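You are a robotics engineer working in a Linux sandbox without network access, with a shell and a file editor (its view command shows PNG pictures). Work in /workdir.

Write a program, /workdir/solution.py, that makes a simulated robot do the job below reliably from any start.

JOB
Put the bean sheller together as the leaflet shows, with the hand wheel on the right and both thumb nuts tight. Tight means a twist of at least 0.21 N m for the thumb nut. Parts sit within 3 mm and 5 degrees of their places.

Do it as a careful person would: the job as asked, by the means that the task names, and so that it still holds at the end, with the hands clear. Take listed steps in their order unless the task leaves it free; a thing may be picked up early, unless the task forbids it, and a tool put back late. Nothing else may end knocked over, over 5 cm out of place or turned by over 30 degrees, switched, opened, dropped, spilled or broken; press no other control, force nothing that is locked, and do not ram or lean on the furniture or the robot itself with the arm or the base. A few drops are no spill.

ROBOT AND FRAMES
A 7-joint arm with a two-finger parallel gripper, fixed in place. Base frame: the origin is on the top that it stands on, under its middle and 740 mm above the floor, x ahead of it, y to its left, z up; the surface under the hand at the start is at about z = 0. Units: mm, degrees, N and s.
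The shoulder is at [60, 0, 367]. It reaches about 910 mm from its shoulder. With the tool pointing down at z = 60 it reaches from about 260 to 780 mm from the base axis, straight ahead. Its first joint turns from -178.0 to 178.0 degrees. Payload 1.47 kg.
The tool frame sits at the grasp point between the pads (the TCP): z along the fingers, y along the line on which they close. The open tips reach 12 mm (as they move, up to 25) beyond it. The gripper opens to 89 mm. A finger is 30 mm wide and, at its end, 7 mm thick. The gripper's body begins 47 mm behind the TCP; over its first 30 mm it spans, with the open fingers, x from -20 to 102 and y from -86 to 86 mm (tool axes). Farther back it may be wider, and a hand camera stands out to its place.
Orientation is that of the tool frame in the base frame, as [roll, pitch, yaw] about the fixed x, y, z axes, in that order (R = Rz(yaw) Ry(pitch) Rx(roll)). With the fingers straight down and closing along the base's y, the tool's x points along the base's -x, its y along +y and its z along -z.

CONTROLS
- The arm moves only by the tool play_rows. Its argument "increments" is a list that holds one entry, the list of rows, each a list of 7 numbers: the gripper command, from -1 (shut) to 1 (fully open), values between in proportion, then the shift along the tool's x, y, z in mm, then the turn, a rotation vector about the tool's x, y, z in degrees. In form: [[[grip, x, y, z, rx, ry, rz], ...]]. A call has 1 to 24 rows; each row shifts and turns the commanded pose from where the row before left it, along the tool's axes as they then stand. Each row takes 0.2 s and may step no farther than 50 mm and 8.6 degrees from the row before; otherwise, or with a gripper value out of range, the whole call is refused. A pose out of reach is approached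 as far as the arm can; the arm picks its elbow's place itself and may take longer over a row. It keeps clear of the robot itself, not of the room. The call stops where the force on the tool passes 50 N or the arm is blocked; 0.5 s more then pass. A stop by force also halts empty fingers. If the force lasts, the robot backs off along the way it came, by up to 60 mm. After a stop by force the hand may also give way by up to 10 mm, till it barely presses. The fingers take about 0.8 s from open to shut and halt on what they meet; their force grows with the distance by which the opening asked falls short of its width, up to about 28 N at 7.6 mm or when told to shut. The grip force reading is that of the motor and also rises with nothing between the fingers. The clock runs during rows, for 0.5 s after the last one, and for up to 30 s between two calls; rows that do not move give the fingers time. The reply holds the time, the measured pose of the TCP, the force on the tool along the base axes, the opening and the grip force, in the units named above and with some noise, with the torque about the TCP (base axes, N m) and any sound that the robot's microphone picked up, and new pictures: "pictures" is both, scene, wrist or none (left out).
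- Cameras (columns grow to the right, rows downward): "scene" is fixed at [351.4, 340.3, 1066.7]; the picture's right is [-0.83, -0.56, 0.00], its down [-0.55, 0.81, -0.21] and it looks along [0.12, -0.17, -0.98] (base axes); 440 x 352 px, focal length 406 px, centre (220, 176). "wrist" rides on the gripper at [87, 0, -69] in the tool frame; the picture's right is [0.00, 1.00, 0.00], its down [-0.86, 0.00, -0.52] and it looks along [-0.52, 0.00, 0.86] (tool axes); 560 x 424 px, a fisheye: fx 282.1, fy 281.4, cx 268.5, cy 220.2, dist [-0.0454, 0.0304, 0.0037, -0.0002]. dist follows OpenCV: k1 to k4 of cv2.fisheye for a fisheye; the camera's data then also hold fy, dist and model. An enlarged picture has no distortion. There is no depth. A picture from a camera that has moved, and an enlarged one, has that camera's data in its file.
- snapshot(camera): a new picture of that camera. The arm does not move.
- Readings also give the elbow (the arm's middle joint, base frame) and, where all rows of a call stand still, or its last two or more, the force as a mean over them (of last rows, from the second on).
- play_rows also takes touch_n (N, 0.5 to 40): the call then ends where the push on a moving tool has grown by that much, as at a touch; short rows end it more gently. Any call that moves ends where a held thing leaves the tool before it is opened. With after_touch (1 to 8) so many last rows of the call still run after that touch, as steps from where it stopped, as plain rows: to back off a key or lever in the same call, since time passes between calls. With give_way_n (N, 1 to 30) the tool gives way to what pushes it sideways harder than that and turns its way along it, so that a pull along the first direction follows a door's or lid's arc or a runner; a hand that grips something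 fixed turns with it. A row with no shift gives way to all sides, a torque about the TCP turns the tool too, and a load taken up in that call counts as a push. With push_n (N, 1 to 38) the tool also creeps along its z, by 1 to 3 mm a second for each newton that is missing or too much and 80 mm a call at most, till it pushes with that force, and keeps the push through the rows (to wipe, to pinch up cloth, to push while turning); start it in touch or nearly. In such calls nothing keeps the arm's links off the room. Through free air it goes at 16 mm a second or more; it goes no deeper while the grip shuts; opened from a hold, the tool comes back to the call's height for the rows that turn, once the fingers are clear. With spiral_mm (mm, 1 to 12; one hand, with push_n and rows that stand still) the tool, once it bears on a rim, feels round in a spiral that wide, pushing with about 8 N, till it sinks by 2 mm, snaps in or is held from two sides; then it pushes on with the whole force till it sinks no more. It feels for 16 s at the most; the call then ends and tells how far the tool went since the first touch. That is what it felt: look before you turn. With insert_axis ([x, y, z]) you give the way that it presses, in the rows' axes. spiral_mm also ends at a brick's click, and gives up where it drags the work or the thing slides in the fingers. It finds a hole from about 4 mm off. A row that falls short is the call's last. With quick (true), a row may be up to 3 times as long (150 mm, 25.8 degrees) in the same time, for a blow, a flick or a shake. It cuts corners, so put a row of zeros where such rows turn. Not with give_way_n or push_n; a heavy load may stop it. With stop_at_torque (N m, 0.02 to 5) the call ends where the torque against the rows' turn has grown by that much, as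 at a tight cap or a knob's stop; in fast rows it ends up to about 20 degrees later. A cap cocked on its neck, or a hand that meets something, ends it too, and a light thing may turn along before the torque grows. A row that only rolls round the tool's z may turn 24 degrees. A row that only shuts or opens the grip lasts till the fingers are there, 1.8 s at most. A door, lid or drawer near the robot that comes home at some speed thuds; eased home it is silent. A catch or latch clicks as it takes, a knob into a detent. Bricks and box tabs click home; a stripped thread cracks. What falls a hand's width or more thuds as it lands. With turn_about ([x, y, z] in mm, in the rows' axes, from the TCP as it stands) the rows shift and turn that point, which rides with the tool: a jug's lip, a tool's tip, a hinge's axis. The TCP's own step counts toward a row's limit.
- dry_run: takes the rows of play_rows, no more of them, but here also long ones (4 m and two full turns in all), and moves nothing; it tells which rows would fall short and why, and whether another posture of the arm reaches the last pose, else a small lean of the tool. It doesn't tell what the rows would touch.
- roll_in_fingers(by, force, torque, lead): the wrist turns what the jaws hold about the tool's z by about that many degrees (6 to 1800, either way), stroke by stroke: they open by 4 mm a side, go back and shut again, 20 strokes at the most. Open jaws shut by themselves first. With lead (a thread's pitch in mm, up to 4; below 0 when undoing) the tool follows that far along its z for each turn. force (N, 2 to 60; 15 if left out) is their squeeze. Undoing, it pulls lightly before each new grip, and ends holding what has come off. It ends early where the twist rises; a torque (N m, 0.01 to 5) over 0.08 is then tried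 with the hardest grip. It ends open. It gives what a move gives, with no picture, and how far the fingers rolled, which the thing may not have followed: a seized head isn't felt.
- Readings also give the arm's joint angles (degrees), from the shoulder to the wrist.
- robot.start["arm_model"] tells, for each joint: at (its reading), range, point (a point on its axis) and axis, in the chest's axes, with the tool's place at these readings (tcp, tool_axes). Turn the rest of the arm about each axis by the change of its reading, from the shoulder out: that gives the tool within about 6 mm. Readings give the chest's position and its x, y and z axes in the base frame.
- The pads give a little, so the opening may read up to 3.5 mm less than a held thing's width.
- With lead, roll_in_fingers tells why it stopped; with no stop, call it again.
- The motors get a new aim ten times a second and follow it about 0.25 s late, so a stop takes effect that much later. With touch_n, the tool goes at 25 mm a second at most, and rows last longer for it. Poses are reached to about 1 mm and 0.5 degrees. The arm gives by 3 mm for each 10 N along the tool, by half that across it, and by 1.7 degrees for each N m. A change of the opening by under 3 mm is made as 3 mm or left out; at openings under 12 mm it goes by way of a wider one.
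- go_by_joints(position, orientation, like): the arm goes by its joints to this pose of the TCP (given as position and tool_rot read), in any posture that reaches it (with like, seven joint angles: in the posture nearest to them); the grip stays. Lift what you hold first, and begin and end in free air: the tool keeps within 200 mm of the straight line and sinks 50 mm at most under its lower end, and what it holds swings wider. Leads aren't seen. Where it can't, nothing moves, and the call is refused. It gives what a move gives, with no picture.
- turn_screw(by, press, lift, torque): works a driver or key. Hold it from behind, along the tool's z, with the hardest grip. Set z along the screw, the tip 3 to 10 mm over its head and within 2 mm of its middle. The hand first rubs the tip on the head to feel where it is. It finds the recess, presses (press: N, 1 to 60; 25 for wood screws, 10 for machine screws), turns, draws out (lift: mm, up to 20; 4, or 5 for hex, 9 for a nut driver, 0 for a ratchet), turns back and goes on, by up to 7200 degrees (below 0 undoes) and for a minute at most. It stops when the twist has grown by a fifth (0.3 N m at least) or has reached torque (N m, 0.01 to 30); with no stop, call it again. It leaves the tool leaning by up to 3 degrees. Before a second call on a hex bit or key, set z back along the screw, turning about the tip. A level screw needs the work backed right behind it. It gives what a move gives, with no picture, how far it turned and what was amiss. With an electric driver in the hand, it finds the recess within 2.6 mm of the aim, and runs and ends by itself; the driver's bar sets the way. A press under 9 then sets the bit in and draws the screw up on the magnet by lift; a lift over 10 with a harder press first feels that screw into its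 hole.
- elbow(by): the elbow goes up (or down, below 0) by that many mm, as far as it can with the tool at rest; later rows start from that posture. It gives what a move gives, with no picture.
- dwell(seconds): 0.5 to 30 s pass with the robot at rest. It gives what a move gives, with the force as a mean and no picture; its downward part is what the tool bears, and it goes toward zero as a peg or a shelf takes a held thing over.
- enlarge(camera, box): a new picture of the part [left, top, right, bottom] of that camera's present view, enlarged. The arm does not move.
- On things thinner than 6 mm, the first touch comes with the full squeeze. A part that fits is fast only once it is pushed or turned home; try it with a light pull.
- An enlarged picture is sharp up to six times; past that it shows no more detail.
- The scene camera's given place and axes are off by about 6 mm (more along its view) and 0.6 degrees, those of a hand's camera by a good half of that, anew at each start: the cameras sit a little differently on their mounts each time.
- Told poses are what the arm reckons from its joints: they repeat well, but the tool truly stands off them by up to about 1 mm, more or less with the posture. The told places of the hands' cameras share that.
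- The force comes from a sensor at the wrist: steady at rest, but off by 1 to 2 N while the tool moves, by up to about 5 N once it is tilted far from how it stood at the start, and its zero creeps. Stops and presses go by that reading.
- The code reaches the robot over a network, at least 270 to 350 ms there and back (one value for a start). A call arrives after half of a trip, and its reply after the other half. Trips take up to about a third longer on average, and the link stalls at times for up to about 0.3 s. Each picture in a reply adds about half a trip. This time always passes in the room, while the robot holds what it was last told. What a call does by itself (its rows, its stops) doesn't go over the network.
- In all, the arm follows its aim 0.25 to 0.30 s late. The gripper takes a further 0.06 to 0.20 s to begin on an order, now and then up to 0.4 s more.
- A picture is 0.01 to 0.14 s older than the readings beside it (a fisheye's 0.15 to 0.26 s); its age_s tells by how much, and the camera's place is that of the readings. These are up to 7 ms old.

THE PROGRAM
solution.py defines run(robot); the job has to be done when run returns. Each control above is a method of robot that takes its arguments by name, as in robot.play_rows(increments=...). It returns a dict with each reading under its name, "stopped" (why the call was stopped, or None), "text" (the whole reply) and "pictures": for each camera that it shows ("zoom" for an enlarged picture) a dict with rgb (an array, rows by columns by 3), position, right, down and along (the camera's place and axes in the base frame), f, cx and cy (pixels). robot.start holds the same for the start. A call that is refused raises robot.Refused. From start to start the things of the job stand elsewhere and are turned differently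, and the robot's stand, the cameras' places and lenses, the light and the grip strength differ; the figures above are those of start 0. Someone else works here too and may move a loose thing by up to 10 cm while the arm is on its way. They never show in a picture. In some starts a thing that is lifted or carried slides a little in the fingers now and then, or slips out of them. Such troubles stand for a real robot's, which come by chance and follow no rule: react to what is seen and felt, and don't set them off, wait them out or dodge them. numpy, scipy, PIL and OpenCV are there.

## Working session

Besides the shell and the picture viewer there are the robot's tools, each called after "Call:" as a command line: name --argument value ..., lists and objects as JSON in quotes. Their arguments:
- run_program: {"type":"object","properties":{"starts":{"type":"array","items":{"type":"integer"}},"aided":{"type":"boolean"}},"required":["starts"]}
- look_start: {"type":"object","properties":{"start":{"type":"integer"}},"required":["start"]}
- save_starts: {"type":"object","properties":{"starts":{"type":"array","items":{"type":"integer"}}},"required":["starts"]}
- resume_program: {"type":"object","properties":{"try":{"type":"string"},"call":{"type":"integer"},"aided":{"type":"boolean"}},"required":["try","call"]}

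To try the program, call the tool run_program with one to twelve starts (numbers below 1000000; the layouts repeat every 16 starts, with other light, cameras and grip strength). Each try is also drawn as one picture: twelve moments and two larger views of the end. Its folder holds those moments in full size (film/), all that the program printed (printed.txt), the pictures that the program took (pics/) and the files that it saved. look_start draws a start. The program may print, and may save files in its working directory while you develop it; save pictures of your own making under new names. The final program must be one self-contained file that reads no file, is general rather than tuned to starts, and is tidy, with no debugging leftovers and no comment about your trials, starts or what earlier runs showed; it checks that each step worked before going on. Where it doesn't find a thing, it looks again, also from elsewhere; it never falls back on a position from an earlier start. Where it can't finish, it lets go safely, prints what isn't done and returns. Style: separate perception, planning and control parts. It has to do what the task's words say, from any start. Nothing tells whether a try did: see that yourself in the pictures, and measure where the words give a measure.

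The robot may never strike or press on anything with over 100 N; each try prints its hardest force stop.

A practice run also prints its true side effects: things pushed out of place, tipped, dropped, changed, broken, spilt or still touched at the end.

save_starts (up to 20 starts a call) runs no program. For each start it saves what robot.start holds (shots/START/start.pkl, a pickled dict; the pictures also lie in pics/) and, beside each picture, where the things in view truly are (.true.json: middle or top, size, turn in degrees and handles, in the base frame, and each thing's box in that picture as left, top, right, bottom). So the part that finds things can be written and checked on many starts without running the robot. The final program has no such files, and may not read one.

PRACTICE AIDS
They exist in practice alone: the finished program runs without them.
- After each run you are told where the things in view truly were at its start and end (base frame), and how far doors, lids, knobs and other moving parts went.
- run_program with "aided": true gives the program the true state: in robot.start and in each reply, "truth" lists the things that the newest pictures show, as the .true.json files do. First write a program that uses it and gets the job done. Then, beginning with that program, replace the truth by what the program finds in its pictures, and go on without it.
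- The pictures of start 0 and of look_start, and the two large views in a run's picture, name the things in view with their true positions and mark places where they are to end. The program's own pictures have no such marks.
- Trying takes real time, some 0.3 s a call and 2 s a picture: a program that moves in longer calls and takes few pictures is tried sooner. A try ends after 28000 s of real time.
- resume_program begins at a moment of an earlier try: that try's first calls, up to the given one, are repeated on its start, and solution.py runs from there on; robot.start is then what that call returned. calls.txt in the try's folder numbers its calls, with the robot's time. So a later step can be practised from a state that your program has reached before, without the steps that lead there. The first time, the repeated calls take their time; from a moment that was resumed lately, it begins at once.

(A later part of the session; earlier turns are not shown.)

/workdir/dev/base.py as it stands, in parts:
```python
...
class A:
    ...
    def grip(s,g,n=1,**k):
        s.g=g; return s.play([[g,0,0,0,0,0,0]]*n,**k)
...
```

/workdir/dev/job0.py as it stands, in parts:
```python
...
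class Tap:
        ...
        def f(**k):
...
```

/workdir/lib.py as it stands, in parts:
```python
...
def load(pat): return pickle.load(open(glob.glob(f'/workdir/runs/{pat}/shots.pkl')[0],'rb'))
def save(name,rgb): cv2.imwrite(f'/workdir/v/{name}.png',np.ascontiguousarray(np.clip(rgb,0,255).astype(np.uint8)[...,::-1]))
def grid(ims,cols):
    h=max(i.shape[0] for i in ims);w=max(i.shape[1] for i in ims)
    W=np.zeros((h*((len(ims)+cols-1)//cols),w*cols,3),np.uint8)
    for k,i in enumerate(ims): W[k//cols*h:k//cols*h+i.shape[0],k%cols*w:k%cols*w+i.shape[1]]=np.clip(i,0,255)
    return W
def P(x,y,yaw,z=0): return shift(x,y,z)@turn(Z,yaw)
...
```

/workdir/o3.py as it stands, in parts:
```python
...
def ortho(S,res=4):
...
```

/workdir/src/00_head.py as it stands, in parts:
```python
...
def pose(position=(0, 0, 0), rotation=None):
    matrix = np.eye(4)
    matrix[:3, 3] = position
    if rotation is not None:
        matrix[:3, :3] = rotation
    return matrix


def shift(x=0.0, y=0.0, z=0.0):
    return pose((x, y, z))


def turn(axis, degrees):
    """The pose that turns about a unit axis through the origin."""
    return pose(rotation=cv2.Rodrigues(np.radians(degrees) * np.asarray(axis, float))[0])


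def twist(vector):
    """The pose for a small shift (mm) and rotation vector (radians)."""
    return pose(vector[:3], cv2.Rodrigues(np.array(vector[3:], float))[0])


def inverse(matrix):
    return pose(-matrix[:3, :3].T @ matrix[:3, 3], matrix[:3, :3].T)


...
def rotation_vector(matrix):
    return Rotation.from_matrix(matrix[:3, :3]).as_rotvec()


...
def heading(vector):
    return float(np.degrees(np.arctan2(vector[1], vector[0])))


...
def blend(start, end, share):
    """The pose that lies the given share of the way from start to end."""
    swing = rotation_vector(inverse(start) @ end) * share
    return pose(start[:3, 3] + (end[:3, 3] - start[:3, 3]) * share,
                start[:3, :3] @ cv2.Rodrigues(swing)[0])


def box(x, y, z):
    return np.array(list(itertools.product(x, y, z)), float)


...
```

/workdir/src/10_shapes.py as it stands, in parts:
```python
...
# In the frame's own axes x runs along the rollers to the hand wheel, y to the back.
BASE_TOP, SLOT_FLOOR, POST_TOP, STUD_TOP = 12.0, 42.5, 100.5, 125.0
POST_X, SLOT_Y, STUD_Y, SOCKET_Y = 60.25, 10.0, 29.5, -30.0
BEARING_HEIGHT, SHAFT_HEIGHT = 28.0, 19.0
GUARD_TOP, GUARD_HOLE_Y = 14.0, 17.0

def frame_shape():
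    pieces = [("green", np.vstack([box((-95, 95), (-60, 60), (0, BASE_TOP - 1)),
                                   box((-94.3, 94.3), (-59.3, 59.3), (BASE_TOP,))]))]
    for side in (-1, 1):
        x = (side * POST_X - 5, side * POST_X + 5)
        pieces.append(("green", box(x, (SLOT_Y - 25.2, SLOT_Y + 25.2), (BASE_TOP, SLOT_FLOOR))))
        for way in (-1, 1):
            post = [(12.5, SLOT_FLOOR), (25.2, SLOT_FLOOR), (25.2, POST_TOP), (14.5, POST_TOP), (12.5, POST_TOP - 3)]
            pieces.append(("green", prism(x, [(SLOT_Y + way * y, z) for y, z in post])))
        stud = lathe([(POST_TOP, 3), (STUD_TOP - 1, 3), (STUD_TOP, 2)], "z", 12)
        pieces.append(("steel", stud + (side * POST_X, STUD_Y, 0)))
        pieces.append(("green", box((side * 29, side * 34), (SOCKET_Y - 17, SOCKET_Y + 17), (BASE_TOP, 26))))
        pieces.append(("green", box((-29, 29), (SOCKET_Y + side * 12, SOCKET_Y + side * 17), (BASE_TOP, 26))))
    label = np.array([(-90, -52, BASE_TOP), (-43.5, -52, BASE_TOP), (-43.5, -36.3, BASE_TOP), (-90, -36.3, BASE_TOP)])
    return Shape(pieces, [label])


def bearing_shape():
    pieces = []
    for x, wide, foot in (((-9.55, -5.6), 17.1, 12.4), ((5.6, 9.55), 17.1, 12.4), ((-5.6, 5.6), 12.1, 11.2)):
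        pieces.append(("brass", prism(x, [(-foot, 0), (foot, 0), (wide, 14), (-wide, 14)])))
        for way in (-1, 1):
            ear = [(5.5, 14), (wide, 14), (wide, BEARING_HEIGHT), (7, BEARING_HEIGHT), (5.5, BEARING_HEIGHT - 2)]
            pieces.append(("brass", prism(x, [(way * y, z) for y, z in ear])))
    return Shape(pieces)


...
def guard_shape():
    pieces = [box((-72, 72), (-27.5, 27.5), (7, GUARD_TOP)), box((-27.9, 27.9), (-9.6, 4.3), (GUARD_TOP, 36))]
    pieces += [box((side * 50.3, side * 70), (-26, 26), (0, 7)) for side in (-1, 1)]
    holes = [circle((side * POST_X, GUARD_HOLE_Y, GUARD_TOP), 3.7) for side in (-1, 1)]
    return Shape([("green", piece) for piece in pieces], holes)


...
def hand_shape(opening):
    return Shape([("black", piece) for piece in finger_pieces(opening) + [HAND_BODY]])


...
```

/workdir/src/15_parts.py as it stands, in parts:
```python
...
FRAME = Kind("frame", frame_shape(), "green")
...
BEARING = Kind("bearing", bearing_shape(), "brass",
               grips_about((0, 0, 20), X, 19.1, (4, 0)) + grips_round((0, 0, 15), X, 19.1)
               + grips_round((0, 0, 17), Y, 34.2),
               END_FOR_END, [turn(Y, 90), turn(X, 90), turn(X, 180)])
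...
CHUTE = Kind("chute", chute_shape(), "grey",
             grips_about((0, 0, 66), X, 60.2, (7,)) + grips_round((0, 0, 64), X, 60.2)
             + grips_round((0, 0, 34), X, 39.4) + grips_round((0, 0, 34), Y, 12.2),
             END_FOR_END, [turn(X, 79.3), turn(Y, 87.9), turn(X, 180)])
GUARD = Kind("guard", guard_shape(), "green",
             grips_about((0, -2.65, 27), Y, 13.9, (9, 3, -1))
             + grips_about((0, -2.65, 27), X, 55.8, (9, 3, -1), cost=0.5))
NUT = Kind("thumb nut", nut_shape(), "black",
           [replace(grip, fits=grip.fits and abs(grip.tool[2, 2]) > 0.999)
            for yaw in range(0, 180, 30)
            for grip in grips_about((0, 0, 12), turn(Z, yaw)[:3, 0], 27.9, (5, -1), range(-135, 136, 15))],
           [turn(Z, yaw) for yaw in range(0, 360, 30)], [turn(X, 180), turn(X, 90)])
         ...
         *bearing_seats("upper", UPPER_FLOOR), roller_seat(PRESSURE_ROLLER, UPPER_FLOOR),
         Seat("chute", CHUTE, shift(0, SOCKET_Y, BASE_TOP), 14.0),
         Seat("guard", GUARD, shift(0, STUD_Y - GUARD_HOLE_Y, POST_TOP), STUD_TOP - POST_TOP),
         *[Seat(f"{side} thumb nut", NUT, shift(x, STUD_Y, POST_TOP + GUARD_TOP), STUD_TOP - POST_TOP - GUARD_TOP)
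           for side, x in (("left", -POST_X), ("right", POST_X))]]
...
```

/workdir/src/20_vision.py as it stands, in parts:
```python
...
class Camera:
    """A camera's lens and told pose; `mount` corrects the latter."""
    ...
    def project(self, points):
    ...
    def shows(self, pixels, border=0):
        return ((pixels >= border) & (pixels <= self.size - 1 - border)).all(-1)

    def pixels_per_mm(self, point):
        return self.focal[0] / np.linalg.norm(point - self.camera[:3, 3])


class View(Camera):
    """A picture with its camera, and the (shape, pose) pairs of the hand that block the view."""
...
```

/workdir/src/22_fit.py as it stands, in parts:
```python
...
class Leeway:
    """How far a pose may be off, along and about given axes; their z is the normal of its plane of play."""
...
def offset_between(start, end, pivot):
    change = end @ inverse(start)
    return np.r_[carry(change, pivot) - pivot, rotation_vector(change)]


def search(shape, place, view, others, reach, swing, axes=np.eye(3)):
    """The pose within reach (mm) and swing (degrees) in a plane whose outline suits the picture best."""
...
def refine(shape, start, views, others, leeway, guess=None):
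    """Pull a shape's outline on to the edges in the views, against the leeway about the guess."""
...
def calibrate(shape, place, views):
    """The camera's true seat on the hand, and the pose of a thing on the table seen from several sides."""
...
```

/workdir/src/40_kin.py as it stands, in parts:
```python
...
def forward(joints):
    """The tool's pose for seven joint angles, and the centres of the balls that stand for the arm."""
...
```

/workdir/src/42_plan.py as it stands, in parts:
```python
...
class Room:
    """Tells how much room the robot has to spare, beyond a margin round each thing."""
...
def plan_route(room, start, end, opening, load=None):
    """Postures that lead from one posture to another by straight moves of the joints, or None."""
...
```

View /workdir/v/a.png

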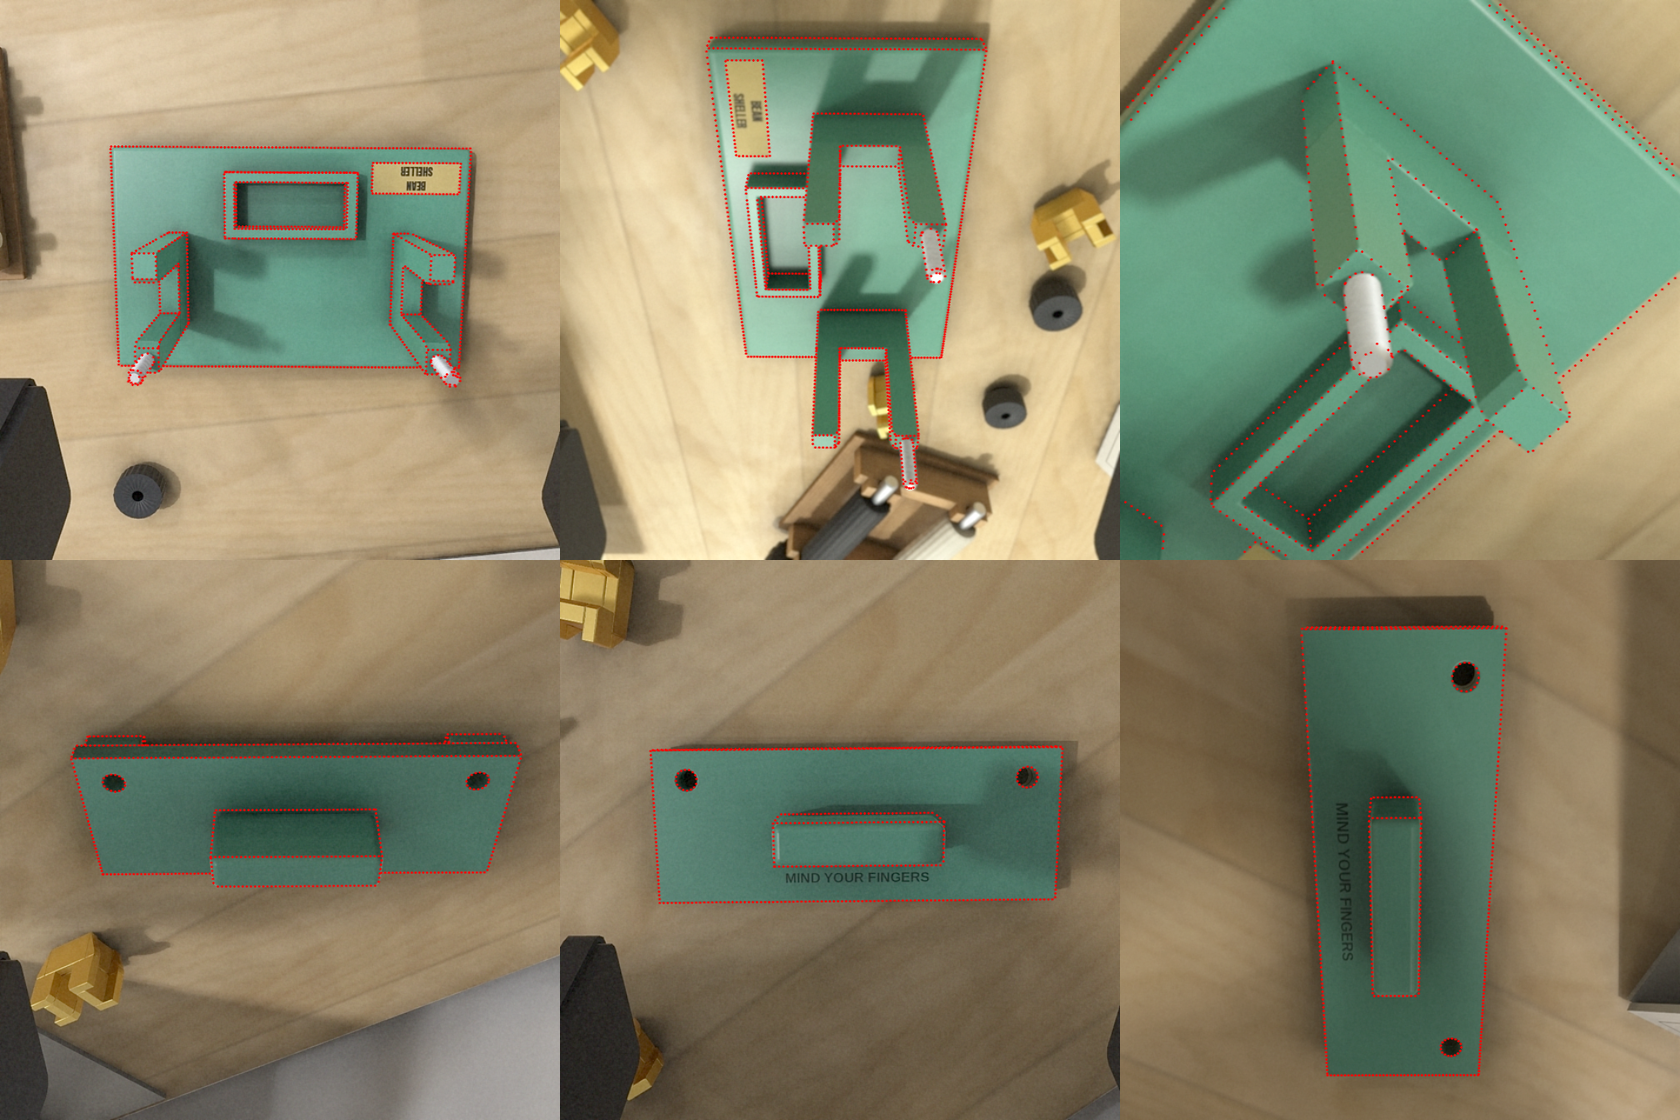

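```bash
cd /workdir && python3 - <<'E'
s=open('src/10_shapes.py').read()
s=s.replace("BASE_TOP, SLOT_FLOOR, POST_TOP, STUD_TOP = 12.0, 42.5, 100.5, 125.0\nPOST_X, SLOT_Y, STUD_Y, SOCKET_Y = 60.25, 10.0, 29.5, -30.0","BASE_TOP, SOCKET_FLOOR, SLOT_FLOOR, POST_TOP, NUT_FLOOR, STUD_TOP = 13.1, 14.0, 43.8, 101.2, 113.0, 125.0\nPOST_X, SLOT_Y, STUD_Y, SOCKET_Y = 60.5, 10.2, 30.0, -30.1")
s=s.replace("GUARD_TOP, GUARD_HOLE_Y = 14.0, 17.0","GUARD_TOP, GUARD_HOLE_Y = 13.7, 17.1")
s=s.replace('''    pieces = [("green", np.vstack([box((-95, 95), (-60, 60), (0, BASE_TOP - 1)),
                                   box((-94.3, 94.3), (-59.3, 59.3), (BASE_TOP,))]))]''','''    pieces = [("green", box((-95, 95), (-60, 60), (0, BASE_TOP)))]''')
s=s.replace("x = (side * POST_X - 5, side * POST_X + 5)","x = (side * POST_X - 4.9, side * POST_X + 4.9)").replace("25.2","25.1").replace("(BASE_TOP, 26)","(BASE_TOP, 26.6)")
s=s.replace("    label = np.array([(-90, -52, BASE_TOP), (-43.5, -52, BASE_TOP), (-43.5, -36.3, BASE_TOP), (-90, -36.3, BASE_TOP)])","    label = box((-89.9, -43.3), (-52.3, -36.2), (BASE_TOP,))[[0, 1, 3, 2]]")
s=s.replace("(((-9.55, -5.6), 17.1, 12.4), ((5.6, 9.55), 17.1, 12.4), ((-5.6, 5.6), 12.1, 11.2))","(((-9.55, -5.6), 17.1, 12.5), ((5.6, 9.55), 17.1, 12.5), ((-5.6, 5.6), 12.05, 11.7))")
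s=s.replace("box((-27.9, 27.9), (-9.6, 4.3), (GUARD_TOP, 36))","box((-27.6, 27.6), (-9.6, 4.6), (GUARD_TOP, 36))").replace("side * 50.3","side * 50.8")
open('src/10_shapes.py','w').write(s)
s=open('src/15_parts.py').read()
s=s.replace("shift(0, SOCKET_Y, BASE_TOP), 14.0","shift(0, SOCKET_Y, SOCKET_FLOOR), 13.0").replace("shift(x, STUD_Y, POST_TOP + GUARD_TOP), STUD_TOP - POST_TOP - GUARD_TOP","shift(x, STUD_Y, NUT_FLOOR), STUD_TOP - NUT_FLOOR").replace("-2.65","-2.5")
open('src/15_parts.py','w').write(s)
E
cat > q.py <<'E'
exec(open('lib.py').read())
S=load('024_start111')
def six(a,b,axes=np.eye(3),pivot=None):
    d=offset_between(a,b,a[:3,3] if pivot is None else pivot);return np.r_[d[:3]@axes,np.degrees(d[3:]@axes)].round(2)
V=lambda s,m=None:View(s,m,[(hand_shape(round(s['opening'])),s['tool'])])
m,F=calibrate(FRAME.shape,P(350,175,99),[V(s) for s in S[5:8]]);print(six(np.eye(4),m),F[:3,3],heading(F[:3,0]))
for i,k,T in((8,BEARING,P(214,292,7)),(14,BEARING,P(346,340,-174)),(26,BEARING,P(421,370,26)),(44,CHUTE,P(242,374,-154)),(50,GUARD,P(494,531,-153)),(56,NUT,P(383,-49,0)),(62,NUT,P(464,-22,0)),(10,FRAME,F),(12,FRAME,F)):
    v=V(S[i],m);f=refine(k.shape,search(k.shape,T,v,(),9,6),[v],(),Leeway((5,5,.6),(.15,.15,5)));print(k.name,six(T,f.place),round(f.support,2))
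E
python3 q.py
```

```text
[ 0.32 -0.06 -2.28 -0.07 -0.1  -0.07] [350.74 174.62  -0.  ] 99.29693022215875
bearing [-0.16  0.55 -0.17  0.03  0.02  0.26] 0.81
bearing [ 0.12 -0.45 -0.8   0.14  0.01  0.32] 0.77
bearing [ 0.37  0.22 -0.67  0.11  0.07 -0.35] 0.8
chute [ 0.38  0.12  0.82  0.36  0.16 -0.21] 0.67
guard [ 0.98  0.03  0.49  0.13 -0.07  0.02] 0.87
thumb nut [ 0.09  0.11 -0.53 -0.08  0.01 -8.77] 0.84
thumb nut [-0.03 -0.37 -0.45 -0.05 -0.01  1.37] 0.82
frame [ 0.44  0.66  0.69 -0.05 -0.01 -0.05] 0.73
frame [ 0.59  0.23  0.73 -0.05  0.01 -0.04] 0.77
```

```bash
cd /workdir && cat > solution.py <<'E'
import numpy as np
np.set_printoptions(suppress=True,precision=2,linewidth=200)
def run(robot):
    log=open('log.txt','w');r=robot.start;OP=2*37/88.8-1
    def show(tag,r): print(tag,r['clock'],r['position'],r['force'],r['moment'],r['grip_width'],round(r['joint angles'][6]),round(r['joint angles'][2]),(r['stopped'] or '')[:70],r.get('sound',''),file=log,flush=True)
    def rows(rs,**k):
        nonlocal r
        r=robot.play_rows(increments=[rs],**k);return r
    show('start',r)
    show('down',rows([[-1,0,0,1,0,0,0]]*4,touch_n=4))
    for s in range(12):
        rows([[OP,0,0,0,0,0,0]]);back=r['joint angles'][6]+140;n=int(back/24)+1
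        show('back',rows([[OP,0,0,0,0,0,-back/n]]*n))
        rows([[-1,0,0,0,0,0,0]])
        show('turn',rows([[-1,0,0,.05,0,0,20]]*14,stop_at_torque=.12))
        z=robot.snapshot(camera='wrist');print('    ',[(t['centre'],t['yaw']) for t in z['truth'] if 'nut' in t['name'] and t['centre'][2]>50],file=log)
        if r['stopped']: break
    print(r['text'],file=log)
    for i in range(30):
        show('fine',rows([[-1,0,0,0,0,0,3]]))
        if r['joint angles'][6]>160:
            rows([[OP,0,0,0,0,0,0]]);rows([[OP,0,0,0,0,0,-20]]*8);rows([[-1,0,0,0,0,0,0]])
    z=robot.snapshot(camera='wrist');print('    ',[(t['centre'],t['yaw']) for t in z['truth'] if 'nut' in t['name'] and t['centre'][2]>50],file=log)
    log.close()
E
```

```text
(no output)
```

Call:
resume_program --try "024_start111" --call 345 --aided true

```text
start 111: the program ran to its end; ended at 640 s after 72 calls; force stops 1, the hardest at 77 N; side effects: sh nut0 is still touched; picture: runs/025_start111/film.png
truly, at the start (base frame, mm): sheller frame middle [350.0, 175.0, 63.0], turned 99.0 degrees; roller bearing middle [380.0, 437.0, 14.0], turned 85.0 degrees; roller bearing middle [421.0, 370.0, 14.0], turned 26.0 degrees; roller bearing middle [346.0, 340.0, 14.0], turned -174.0 degrees; roller bearing middle [214.0, 292.0, 14.0], turned 7.0 degrees; drive roller middle [240.0, -85.0, 36.0], turned -74.0 degrees; pressure roller middle [307.0, -58.0, 36.0], turned -74.0 degrees; feed chute middle [242.0, 374.0, 37.0], turned -154.0 degrees; finger guard middle [494.0, 531.0, 18.0], turned -153.0 degrees; thumb nut middle [383.0, -49.0, 9.0], turned 175.0 degrees; thumb nut middle [464.0, -22.0, 9.0], turned -175.0 degrees; sheller leaflet middle [582.0, 227.0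, 133.0], turned -90.0 degrees
truly, at the end (base frame, mm): sheller frame middle [350.0, 175.0, 63.0], turned 99.0 degrees; roller bearing middle [350.0, 114.0, 86.0], turned -81.0 degrees; roller bearing middle [331.0, 232.0, 58.0], turned 99.0 degrees; roller bearing middle [350.0, 114.0, 58.0], turned -81.0 degrees; drive roller middle [339.0, 181.0, 63.0], turned 100.0 degrees; finger guard middle [337.0, 173.0, 119.0], turned 100.0 degrees; thumb nut middle [331.0, 111.0, 122.0], turned 136.0 degrees; thumb nut middle [464.0, -22.0, 9.0], turned -175.0 degrees; roller rest middle [273.0, -68.0, 20.0], turned -74.0 degrees; sheller leaflet middle [582.0, 227.0, 133.0], turned -90.0 degrees
```

```bash
cd /workdir && cat runs/025*/log.txt | cut -c1-200
```

```text
start 521.6 [330.6, 110.2, 149.6] [0.2, 0.2, 0.2] [-0.01, 0.01, 0.0] 28.1 132 2  
down 523.1 [330.6, 110.2, 149.6] [0.3, 0.2, 0.2] [0.0, 0.01, 0.0] 28.1 132 2 stopped in row 3: the force on the tool changed by as much as was aske 
back 527.9 [330.2, 109.7, 149.6] [0.0, 0.0, 0.3] [0.01, 0.0, -0.01] 36.7 -125 -40  
turn 532.9 [330.7, 110.5, 148.7] [-0.1, 0.7, 3.5] [0.07, 0.07, 0.0] 28.1 140 4  
     [([331.0, 111.0, 127.0], -117.0)]
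back 538.0 [330.3, 110.2, 148.1] [0.2, 0.0, 0.2] [0.01, 0.03, -0.01] 36.7 -125 -39  
turn 543.1 [330.5, 110.1, 147.1] [-0.2, 0.7, 3.4] [0.03, 0.02, 0.02] 27.6 140 4  
     [([331.0, 111.0, 126.0], -38.0)]
back 548.5 [330.3, 109.8, 146.6] [0.6, -0.1, 0.0] [0.02, 0.08, 0.0] 36.5 -124 -41  
turn 553.7 [330.7, 110.6, 146.3] [1.5, 2.7, 2.5] [0.04, 0.1, 0.02] 27.1 140 4  
     [([331.0, 111.0, 126.0], 42.0)]
back 558.7 [330.5, 109.4, 145.0] [0.1, 0.2, 0.3] [-0.01, 0.01, -0.01] 37.2 -125 -41  
turn 564.0 [331.1, 110.7, 144.2] [2.2, 3.1, 0.3] [-0.04, -0.06, 0.02] 28.1 141 5  
     [([331.0, 111.0, 125.0], 122.0)]
back 569.1 [330.2, 110.0, 143.5] [0.2, -0.2, 0.4] [0.03, 0.03, -0.01] 36.7 -127 -38  
turn 574.6 [330.6, 110.3, 143.1] [-0.7, 2.0, 3.9] [-0.09, 0.01, 0.0] 27.1 139 7  
     [([331.0, 111.0, 124.0], -159.0)]
back 580.4 [330.2, 110.2, 142.3] [0.1, -0.1, 0.4] [0.03, 0.01, -0.01] 37.2 -128 -34  
turn 585.5 [330.7, 110.3, 141.2] [-1.9, 0.8, 2.1] [0.04, -0.16, 0.01] 27.1 139 8  
     [([331.0, 111.0, 123.0], -79.0)]
back 590.7 [330.7, 109.8, 140.9] [0.1, -0.1, 0.3] [0.03, 0.01, -0.01] 37.2 -128 -34  
turn 596.1 [330.9, 110.8, 140.5] [0.8, 3.2, 1.9] [0.04, 0.05, 0.01] 28.1 140 8  
     [([331.0, 111.0, 123.0], 1.0)]
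back 601.1 [330.2, 109.9, 139.5] [0.2, 0.0, 0.3] [0.02, 0.03, -0.01] 36.7 -128 -33  
turn 605.8 [331.8, 109.9, 139.0] [2.6, -1.3, 0.5] [0.05, -0.05, -0.27] 26.9 64 0 stopped in row 12: the torque grew by the amount asked; the commanded  
     [([331.0, 111.0, 122.0], 154.0)]
clock: 605.8
position: [331.8, 109.9, 139.0]
tool_rot: [-179.9, -0.1, -41.6]
force: [2.6, -1.3, 0.5]
moment: [0.05, -0.05, -0.27]
grip_width: 26.9
grip_force: 28.3
joint angles: [21.7, -9.6, 0.3, 164.9, 0.0, 24.5, 63.7]
elbow: [63.0, 0.9, 665.0]
joints allow a turn about the tool's z of: [120.0, -250.0]
chest position: [-0.1, 0.1, 367.0]
chest axes: [[1.0, 0.0, 0.0], [0.0, 1.0, 0.0], [0.0, 0.0, 1.0]]
stops so far: 1, the hardest at 77 N
stopped in row 12: the torque grew by the amount asked; the commanded pose is now the measured one
fine 607.5 [331.7, 109.9, 139.0] [3.3, -1.8, 0.3] [0.01, -0.03, 0.34] 26.9 66 1  
fine 608.5 [331.6, 109.9, 139.0] [3.2, -2.2, 0.9] [-0.01, 0.0, 0.39] 26.9 69 1  
fine 609.6 [331.5, 110.0, 139.0] [4.2, -1.7, 0.4] [-0.08, -0.08, 0.39] 27.1 71 2  
fine 610.6 [331.4, 110.0, 139.0] [3.6, -1.6, 0.4] [0.0, 0.06, 0.36] 27.1 74 2  
fine 611.8 [331.3, 110.1, 139.0] [2.7, -2.6, 1.6] [-0.06, 0.04, 0.4] 27.1 77 3  
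fine 612.8 [331.2, 109.9, 139.1] [1.4, 0.0, 1.7] [-0.12, 0.22, 0.41] 27.1 80 3  
fine 613.9 [331.1, 109.9, 139.1] [0.5, 0.6, 0.7] [-0.03, 0.03, 0.44] 27.6 82 3  
fine 615.0 [331.1, 110.1, 139.1] [-0.3, -0.2, 1.2] [-0.01, 0.05, 0.39] 27.6 85 4  
fine 616.1 [331.0, 110.2, 139.1] [-0.1, -0.3, 0.7] [0.02, -0.02, 0.35] 27.6 88 4  
fine 617.1 [330.9, 110.4, 139.0] [0.0, 0.2, 0.9] [0.01, 0.03, 0.3] 28.1 91 5  
fine 618.2 [330.9, 110.4, 139.0] [0.3, 0.5, 0.3] [0.02, -0.14, 0.23] 28.1 94 5  
fine 619.5 [330.8, 110.8, 138.9] [0.5, 0.3, 0.2] [0.07, -0.14, 0.2] 27.6 97 6  
fine 620.5 [330.8, 111.1, 138.9] [-0.5, 0.2, 2.0] [-0.05, 0.15, 0.14] 27.6 100 6  
fine 621.6 [330.8, 111.1, 138.9] [0.3, 0.4, 0.4] [0.02, -0.07, 0.23] 27.1 103 7  
fine 622.7 [330.8, 111.2, 138.9] [-0.1, 0.4, 1.0] [-0.06, 0.05, 0.32] 27.1 106 7  
fine 623.8 [330.8, 110.9, 138.9] [0.0, -0.1, 0.3] [0.0, 0.0, 0.47] 27.1 108 8  
fine 624.9 [330.8, 111.2, 138.9] [0.5, -0.6, 0.9] [0.01, 0.06, 0.56] 27.1 111 8  
fine 626.0 [330.8, 111.3, 138.9] [-0.2, 0.4, 1.6] [0.02, 0.11, 0.37] 27.6 114 9  
fine 627.1 [330.8, 110.7, 139.0] [0.6, 0.2, 0.5] [-0.03, 0.06, 0.32] 27.6 117 9  
fine 628.2 [330.8, 110.8, 139.0] [-0.2, 0.0, 0.7] [0.01, 0.0, 0.35] 27.6 120 9  
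fine 629.3 [330.8, 111.0, 139.0] [0.1, 0.2, 0.5] [0.01, 0.09, 0.29] 28.1 123 10  
fine 630.4 [330.9, 111.2, 138.9] [0.7, 0.5, 0.7] [-0.02, 0.11, 0.21] 27.6 126 10  
fine 631.5 [330.9, 111.2, 138.9] [0.4, 0.3, 0.2] [-0.01, 0.03, 0.13] 27.6 129 11  
fine 632.6 [330.9, 111.0, 138.9] [1.6, 2.4, 0.4] [0.03, -0.09, 0.11] 27.1 132 11  
fine 633.7 [330.8, 110.9, 138.9] [0.4, 0.4, 0.5] [0.0, -0.07, 0.27] 27.1 134 12  
fine 634.8 [331.1, 111.2, 138.5] [0.6, 0.5, 0.4] [0.03, 0.02, 0.4] 26.9 137 12  
fine 635.9 [330.8, 110.5, 138.7] [1.8, 1.1, 0.4] [0.05, 0.0, 0.47] 27.1 140 12  
fine 637.0 [330.8, 110.5, 138.7] [0.4, 0.3, 0.5] [0.0, -0.02, 0.43] 27.6 142 13  
fine 638.0 [330.8, 110.6, 138.6] [0.3, 0.3, 0.7] [-0.01, 0.05, 0.41] 27.6 146 13  
fine 639.1 [331.0, 110.8, 138.6] [0.2, 0.0, 1.0] [-0.05, -0.03, 0.35] 27.6 149 14  
     [([331.0, 111.0, 122.0], 136.0)]
```

```bash
cd /workdir && cat > q.py <<'E'
exec(open('lib.py').read())
S=load('014_start107');print([(s.get('name'),s['rgb'].shape[:2]) for s in S])
sv=[s for s in S if s.get('name')=='survey']
save('a',grid([s['rgb'] for s in sv],3))
E
python3 q.py; cat o3.py
```

```text
[('survey', (424, 560)), ('zoom', (560, 560)), ('zoom', (560, 560)), ('zoom', (560, 560)), ('zoom', (560, 560)), ('zoom', (560, 560)), ('zoom', (560, 560)), ('zoom', (560, 560)), ('survey', (424, 560)), ('survey', (424, 560)), ('zoom', (560, 560)), ('survey', (424, 560)), ('zoom', (560, 560)), ('zoom', (560, 560)), ('survey', (424, 560)), ('zoom', (560, 560)), ('zoom', (560, 560)), ('zoom', (560, 560)), ('survey', (424, 560)), ('survey', (424, 560)), ('survey', (424, 560)), ('over', (424, 560)), ('cal', (560, 560)), ('over', (424, 560)), ('cal', (560, 560)), ('over', (424, 560)), ('cal', (560, 560)), ('over', (424, 560)), ('cal', (560, 560))]
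exec(open('lib.py').read())
def ortho(S,res=4):
    xs=np.arange(1100,-400,-res);ys=np.arange(900,-1000,-res)
    P=np.stack(list(np.meshgrid(xs,ys,indexing='ij'))+[np.zeros((len(xs),len(ys)))],-1).astype(float)
    best=np.full(P.shape[:2],1e9);img=np.zeros(P.shape,np.float32)
    for p in S:
        if p['name']!='survey':continue
        v=View(p);u=v.project(P);c=v.sample(u,p['rgb'].astype(np.float32))
        ok=v.shows(u,2)&(u[...,1]<255)&(np.linalg.norm(u-v.centre,axis=-1)<285)
        d=np.where(ok,np.linalg.norm(P-v.camera[:3,3],axis=-1),1e9)
        m=d<best;img[m]=c[m];best[m]=d[m]
    img=img.astype(np.uint8)
    for r in (400,800): cv2.circle(img,(900//res,(1100-60)//res),r//res,(255,0,0),1)
    return img
if __name__=='__main__':
    save('a',grid([ortho(load(f'{sys.argv[1]}_start{s}')) for s in eval(sys.argv[2])],3))
```

View /workdir/v/a.png

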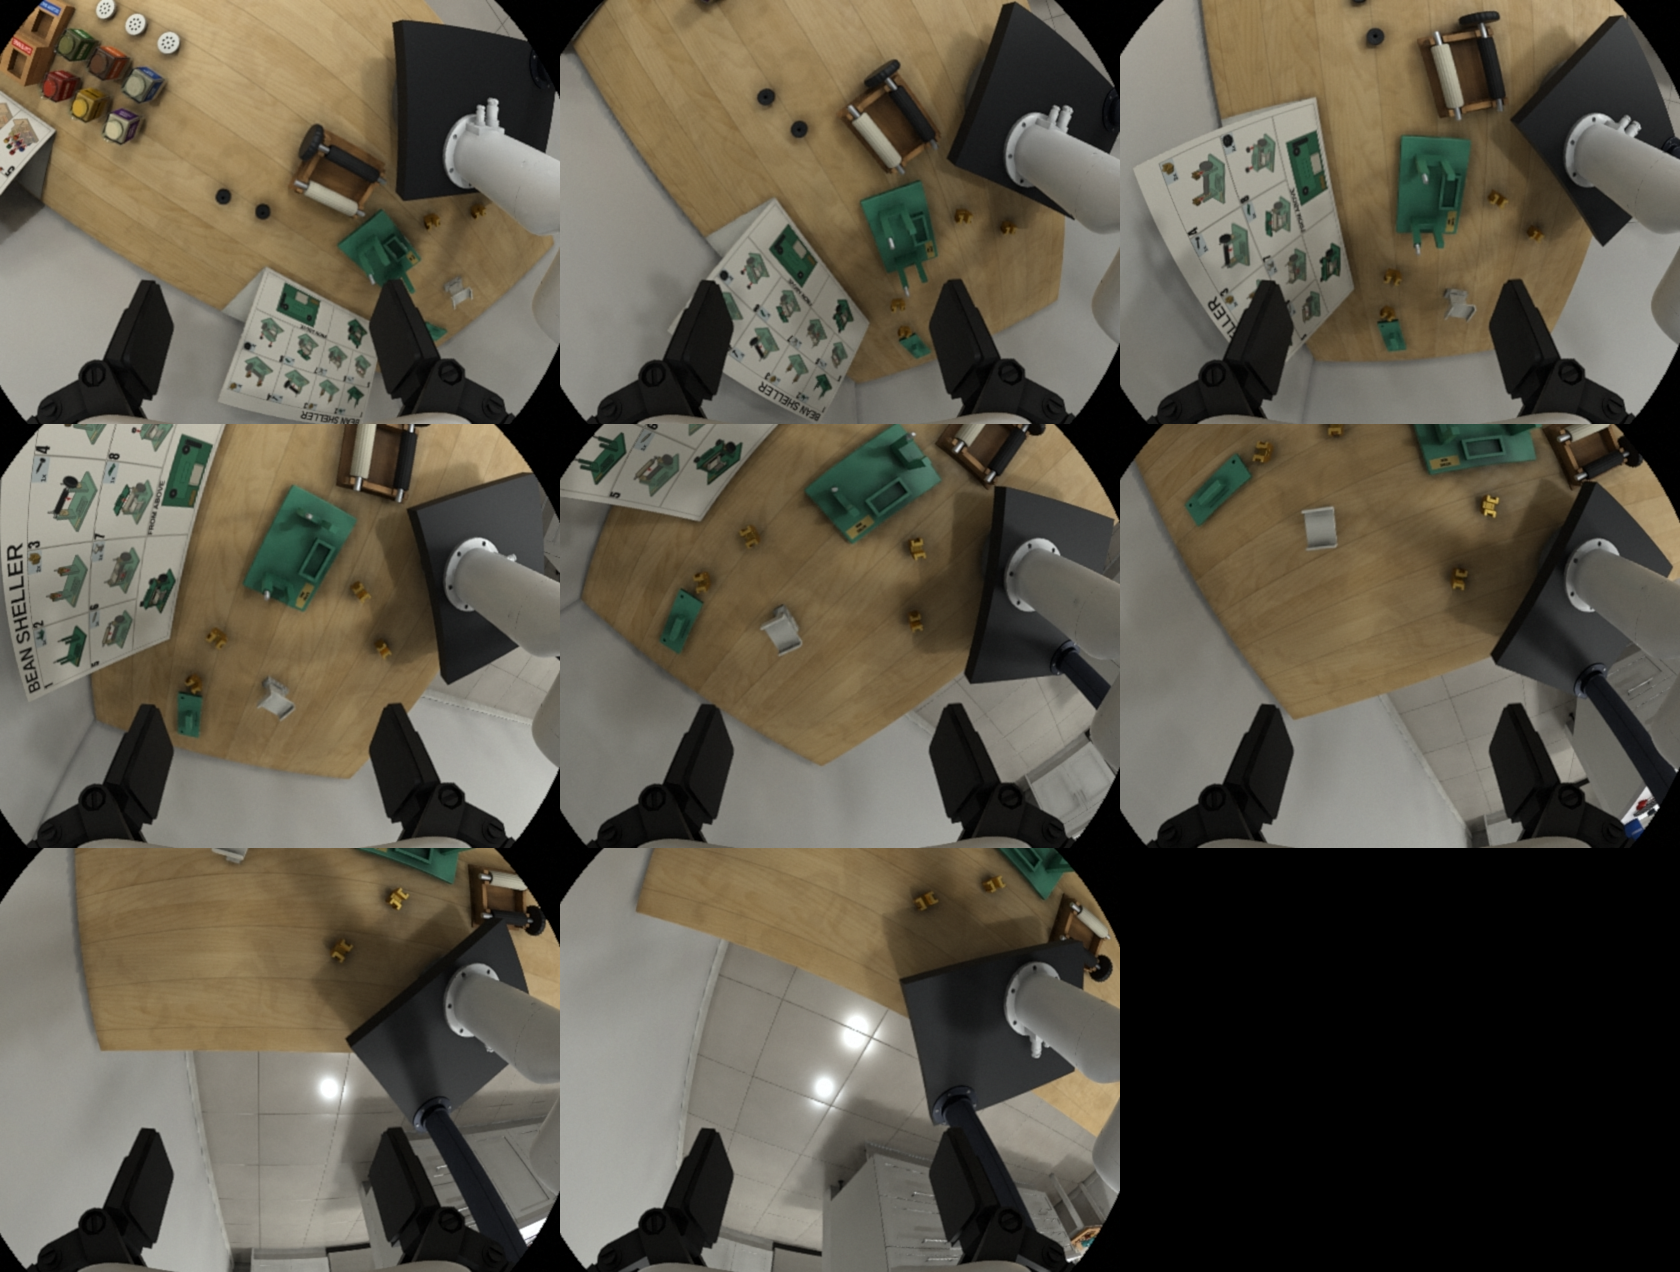

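```bash
cd /workdir && cat > q.py <<'E'
exec(open('o3.py').read().split("if __name__")[0])
save('a',grid([ortho(load(f'01[14]_start{s}'),4)[20:350,30:430] for s in range(96,112)],4))
E
python3 q.py
```

```text
(no output)
```

View /workdir/v/a.png

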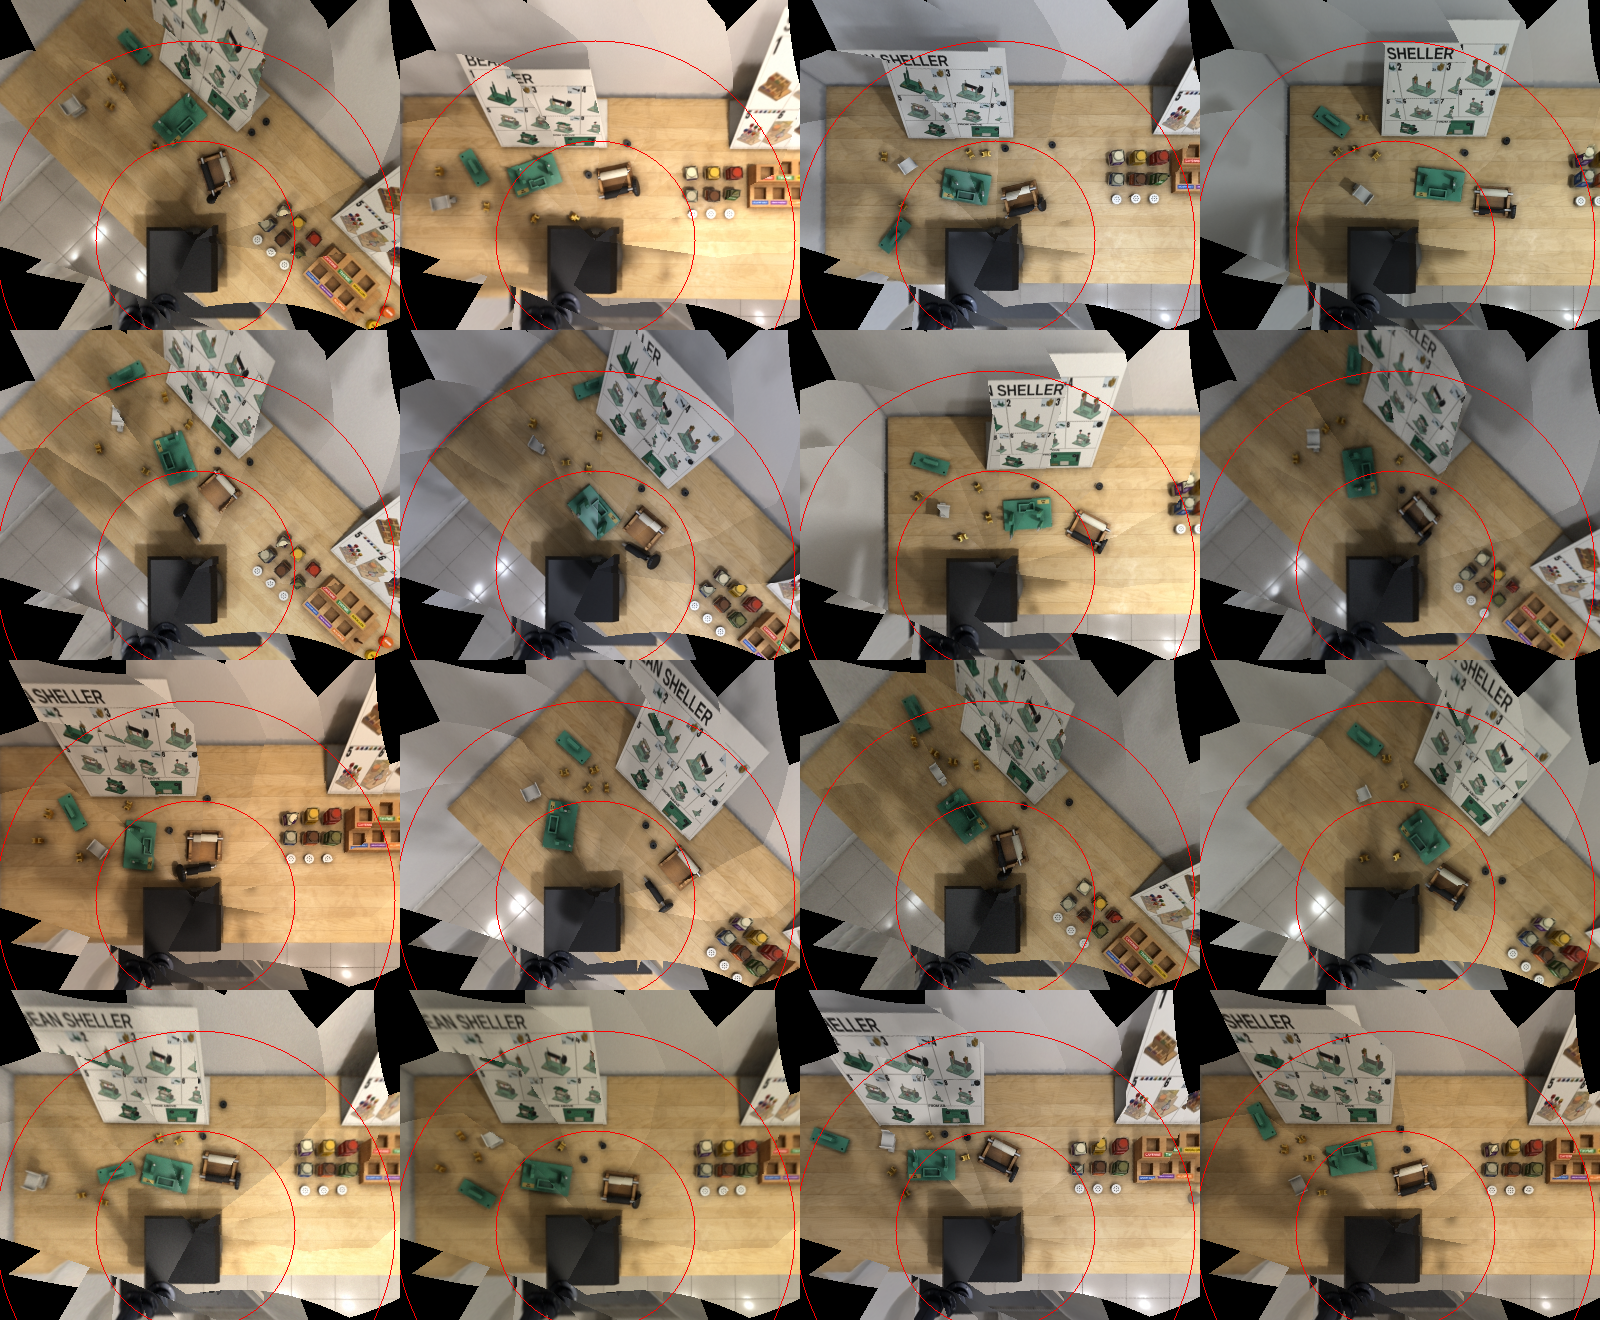

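```bash
cd /workdir && cat > src/50_arm.py <<'E'


# --------------------------------------------------------------------------
# Control: the arm, the fingers and the hand camera
# --------------------------------------------------------------------------

class Trouble(Exception):
    """A step did not work."""


class Arm:
    """Moves the robot and keeps its readings; `aim` is the pose that it was last told."""
    FULL_OPENING = 88.8
    GIVE = 0.3  # mm that the arm yields for each newton

    def __init__(self, robot):
        self.robot, self.command = robot, 1.0
        self._note(robot.start)
        self.aim, self.zero = self.tool, self.wrench
        self.camera = Camera(robot.start["pictures"]["wrist"])
        self.camera_on_tool = inverse(self.tool) @ self.camera.told

    def _note(self, reply):
        self.tool = pose(reply["position"], Rotation.from_euler("xyz", reply["tool_rot"], degrees=True).as_matrix())
        self.joints = np.array(reply["joint angles"], float)
        self.wrench = np.r_[reply.get("mean force", reply["force"]), reply["moment"]]
        self.opening, self.stopped, self.at_rest = reply["grip_width"], reply["stopped"], False

    def _near(self, target, distance, angle):
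        miss = offset_between(target, self.tool, target[:3, 3])
        return np.linalg.norm(miss[:3]) < distance and np.linalg.norm(miss[3:]) < np.radians(angle)

    def _play(self, places, **options):
        """Play one row for each pose. Rows count to a tenth, so each makes up for the rounding before it."""
        rows, start = [], self.aim
        for place in places:
            change = inverse(self.aim) @ place
            row = np.round(np.r_[change[:3, 3], np.degrees(rotation_vector(change))], 1)
            self.aim = self.aim @ twist(np.r_[row[:3], np.radians(row[3:])])
            rows.append([self.command, *row.tolist()])
        self._note(self.robot.play_rows(increments=[rows], **options))
        if self.stopped and "row's line" in self.stopped:
            way = self.aim[:3, 3] - start[:3, 3]
            self.aim = blend(start, self.aim, (self.tool[:3, 3] - start[:3, 3]) @ way / max(way @ way, 1e-6))
        elif self.stopped:
            self.aim = self.tool
        return not self.stopped

    def line(self, target, step=30.0, **options):
        """Go straight to a pose, in rows no longer than `step`, and tell whether the tool got there."""
        way = offset_between(self.aim, target, self.aim[:3, 3])
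        count = int(max(np.linalg.norm(way[:3]) / step, np.degrees(np.linalg.norm(way[3:])) / 6)) + 1
        places = [blend(self.aim, target, (i + 1) / count) for i in range(count)]
        if not all(self._play(places[first:first + 24], **options) for first in range(0, count, 24)):
            return False
        if not self._near(target, 2.5, 1.5):
            self.settle()
        return self._near(target, 2.5, 1.5)

    def roll(self, degrees, advance=0.0, **options):
        """Turn about the tool's own axis while advancing along it."""
        count = int(abs(degrees) / 20) + 1
        shares = np.arange(1, count + 1) / count
        return self._play([self.aim @ shift(z=advance * share) @ turn(Z, degrees * share) for share in shares], **options)

    def push_down(self, height, most, slowly_below):
        """Push down, yielding sideways, until the tool is as low as `height` or the force reaches `most`."""
        for _ in range(80):
            left = self.tool[2, 3] - height
            if left < 0.4 or self.push[2] >= most:
                break
            step = np.clip(min((most + 3 - self.push[2]) * self.GIVE, left + 1), 1.5, 4)
            target = shift(*np.clip(self.push[:2] * self.GIVE, -2, 2), -step) @ self.aim
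            count = int(step / (0.5 if self.tool[2, 3] < slowly_below else 2)) + 1
            self._play([blend(self.aim, target, (i + 1) / count) for i in range(count)])
            if self.stopped and "left the tool" not in self.stopped:
                break

    def ease_off(self):
        """Take back a push, so that the tool stays where it is but no longer presses."""
        self.line(pose(self.tool[:3, 3], self.aim[:3, :3]), 4)

    def rise_to(self, height):
        return self.line(shift(z=max(height - self.aim[2, 3], 0)) @ self.aim)

    def swing(self, joints):
        """Go to a posture by the joints, or along the same way by rows if that is refused."""
        target = forward(joints)[0]
        try:
            self._note(self.robot.go_by_joints(
                position=target[:3, 3].tolist(), like=joints.tolist(),
                orientation=Rotation.from_matrix(target[:3, :3]).as_euler("xyz", degrees=True).tolist()))
        except self.robot.Refused:
            way = np.linspace(self.joints, joints, int(np.abs(joints - self.joints).max() / 25) + 2)[1:]
            return all(self.line(forward(step)[0]) for step in way)
        there = not self.stopped and self._near(target, 3, 2)
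        self.aim = target if there else self.tool
        return there

    def settle(self):
        """Let the arm come to rest."""
        if not self.at_rest:
            self._note(self.robot.dwell(seconds=0.5))
            self.at_rest = True
            if not self._near(self.aim, 0.9, 0.7) and np.linalg.norm(self.push[:3]) < 2.5:
                self.aim = self.tool

    def tare(self):
        self.settle()
        self.zero = self.wrench

    @property
    def push(self):
        """The force and torque on the tool since it was last tared."""
        return self.wrench - self.zero

    def open_to(self, width):
        self.command = round(float(np.clip(2 * width / self.FULL_OPENING - 1, -1, 1)), 2)
        self._play([self.aim])

    def shut(self):
        self.open_to(0)

    def _view(self, reply, name):
        return View(reply["pictures"][name], self.camera.mount, [(hand_shape(round(self.opening)), self.tool)])

    def look(self):
        self.settle()
        return self._view(self.robot.snapshot(camera="wrist"), "wrist")

    def look_closely(self, points, margin):
        """An enlarged picture of these points and the margin (mm) round them."""
        self.settle()
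        camera = self.camera
        camera.told = self.tool @ self.camera_on_tool
        pixels = camera.project(points)
        middle = (pixels.min(0) + pixels.max(0)) / 2
        if not camera.shows(middle, 5):
            return self.look()
        half = np.maximum(np.ptp(pixels, axis=0) / 2 + margin * camera.pixels_per_mm(points.mean(0)), 35)
        corners = np.r_[np.maximum(middle - half, 0), np.minimum(middle + half, camera.size)]
        return self._view(self.robot.enlarge(camera="wrist", box=corners.astype(int).tolist()), "zoom")


def check_load(arm, world):
    if world.load and arm.opening < min(world.load.grip.width - 6, 8):
        name, world.load = world.load.kind.name, None
        raise Trouble(f"the {name} slipped out of the fingers")


def travel(arm, world, joints):
    """Go to a posture by a free route."""
    route = plan_route(Room(world), arm.joints, joints, arm.opening, world.load)
    if route is None:
        raise Trouble("the arm has no free way")
    for step in route:
        arrived = arm.swing(step)
        check_load(arm, world)
        if not arrived:
            raise Trouble("the arm did not get where it was sent")
E
grep -o "stopped in row 3: the force.*" runs/025*/log.txt | head -1; grep -rhoE "stopped in row [0-9]+: the force on the tool changed[^\n]*" runs/0[01]*/printed.txt runs/0[01]*/log.txt 2>/dev/null | head -2 | cut -c1-400
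```

```text
stopped in row 3: the force on the tool changed by as much as was aske 
stopped in row 4: the force on the tool changed by as much as was asked; the comma
stopped in row 4: the force on the tool changed by as much as was asked; the comma
```

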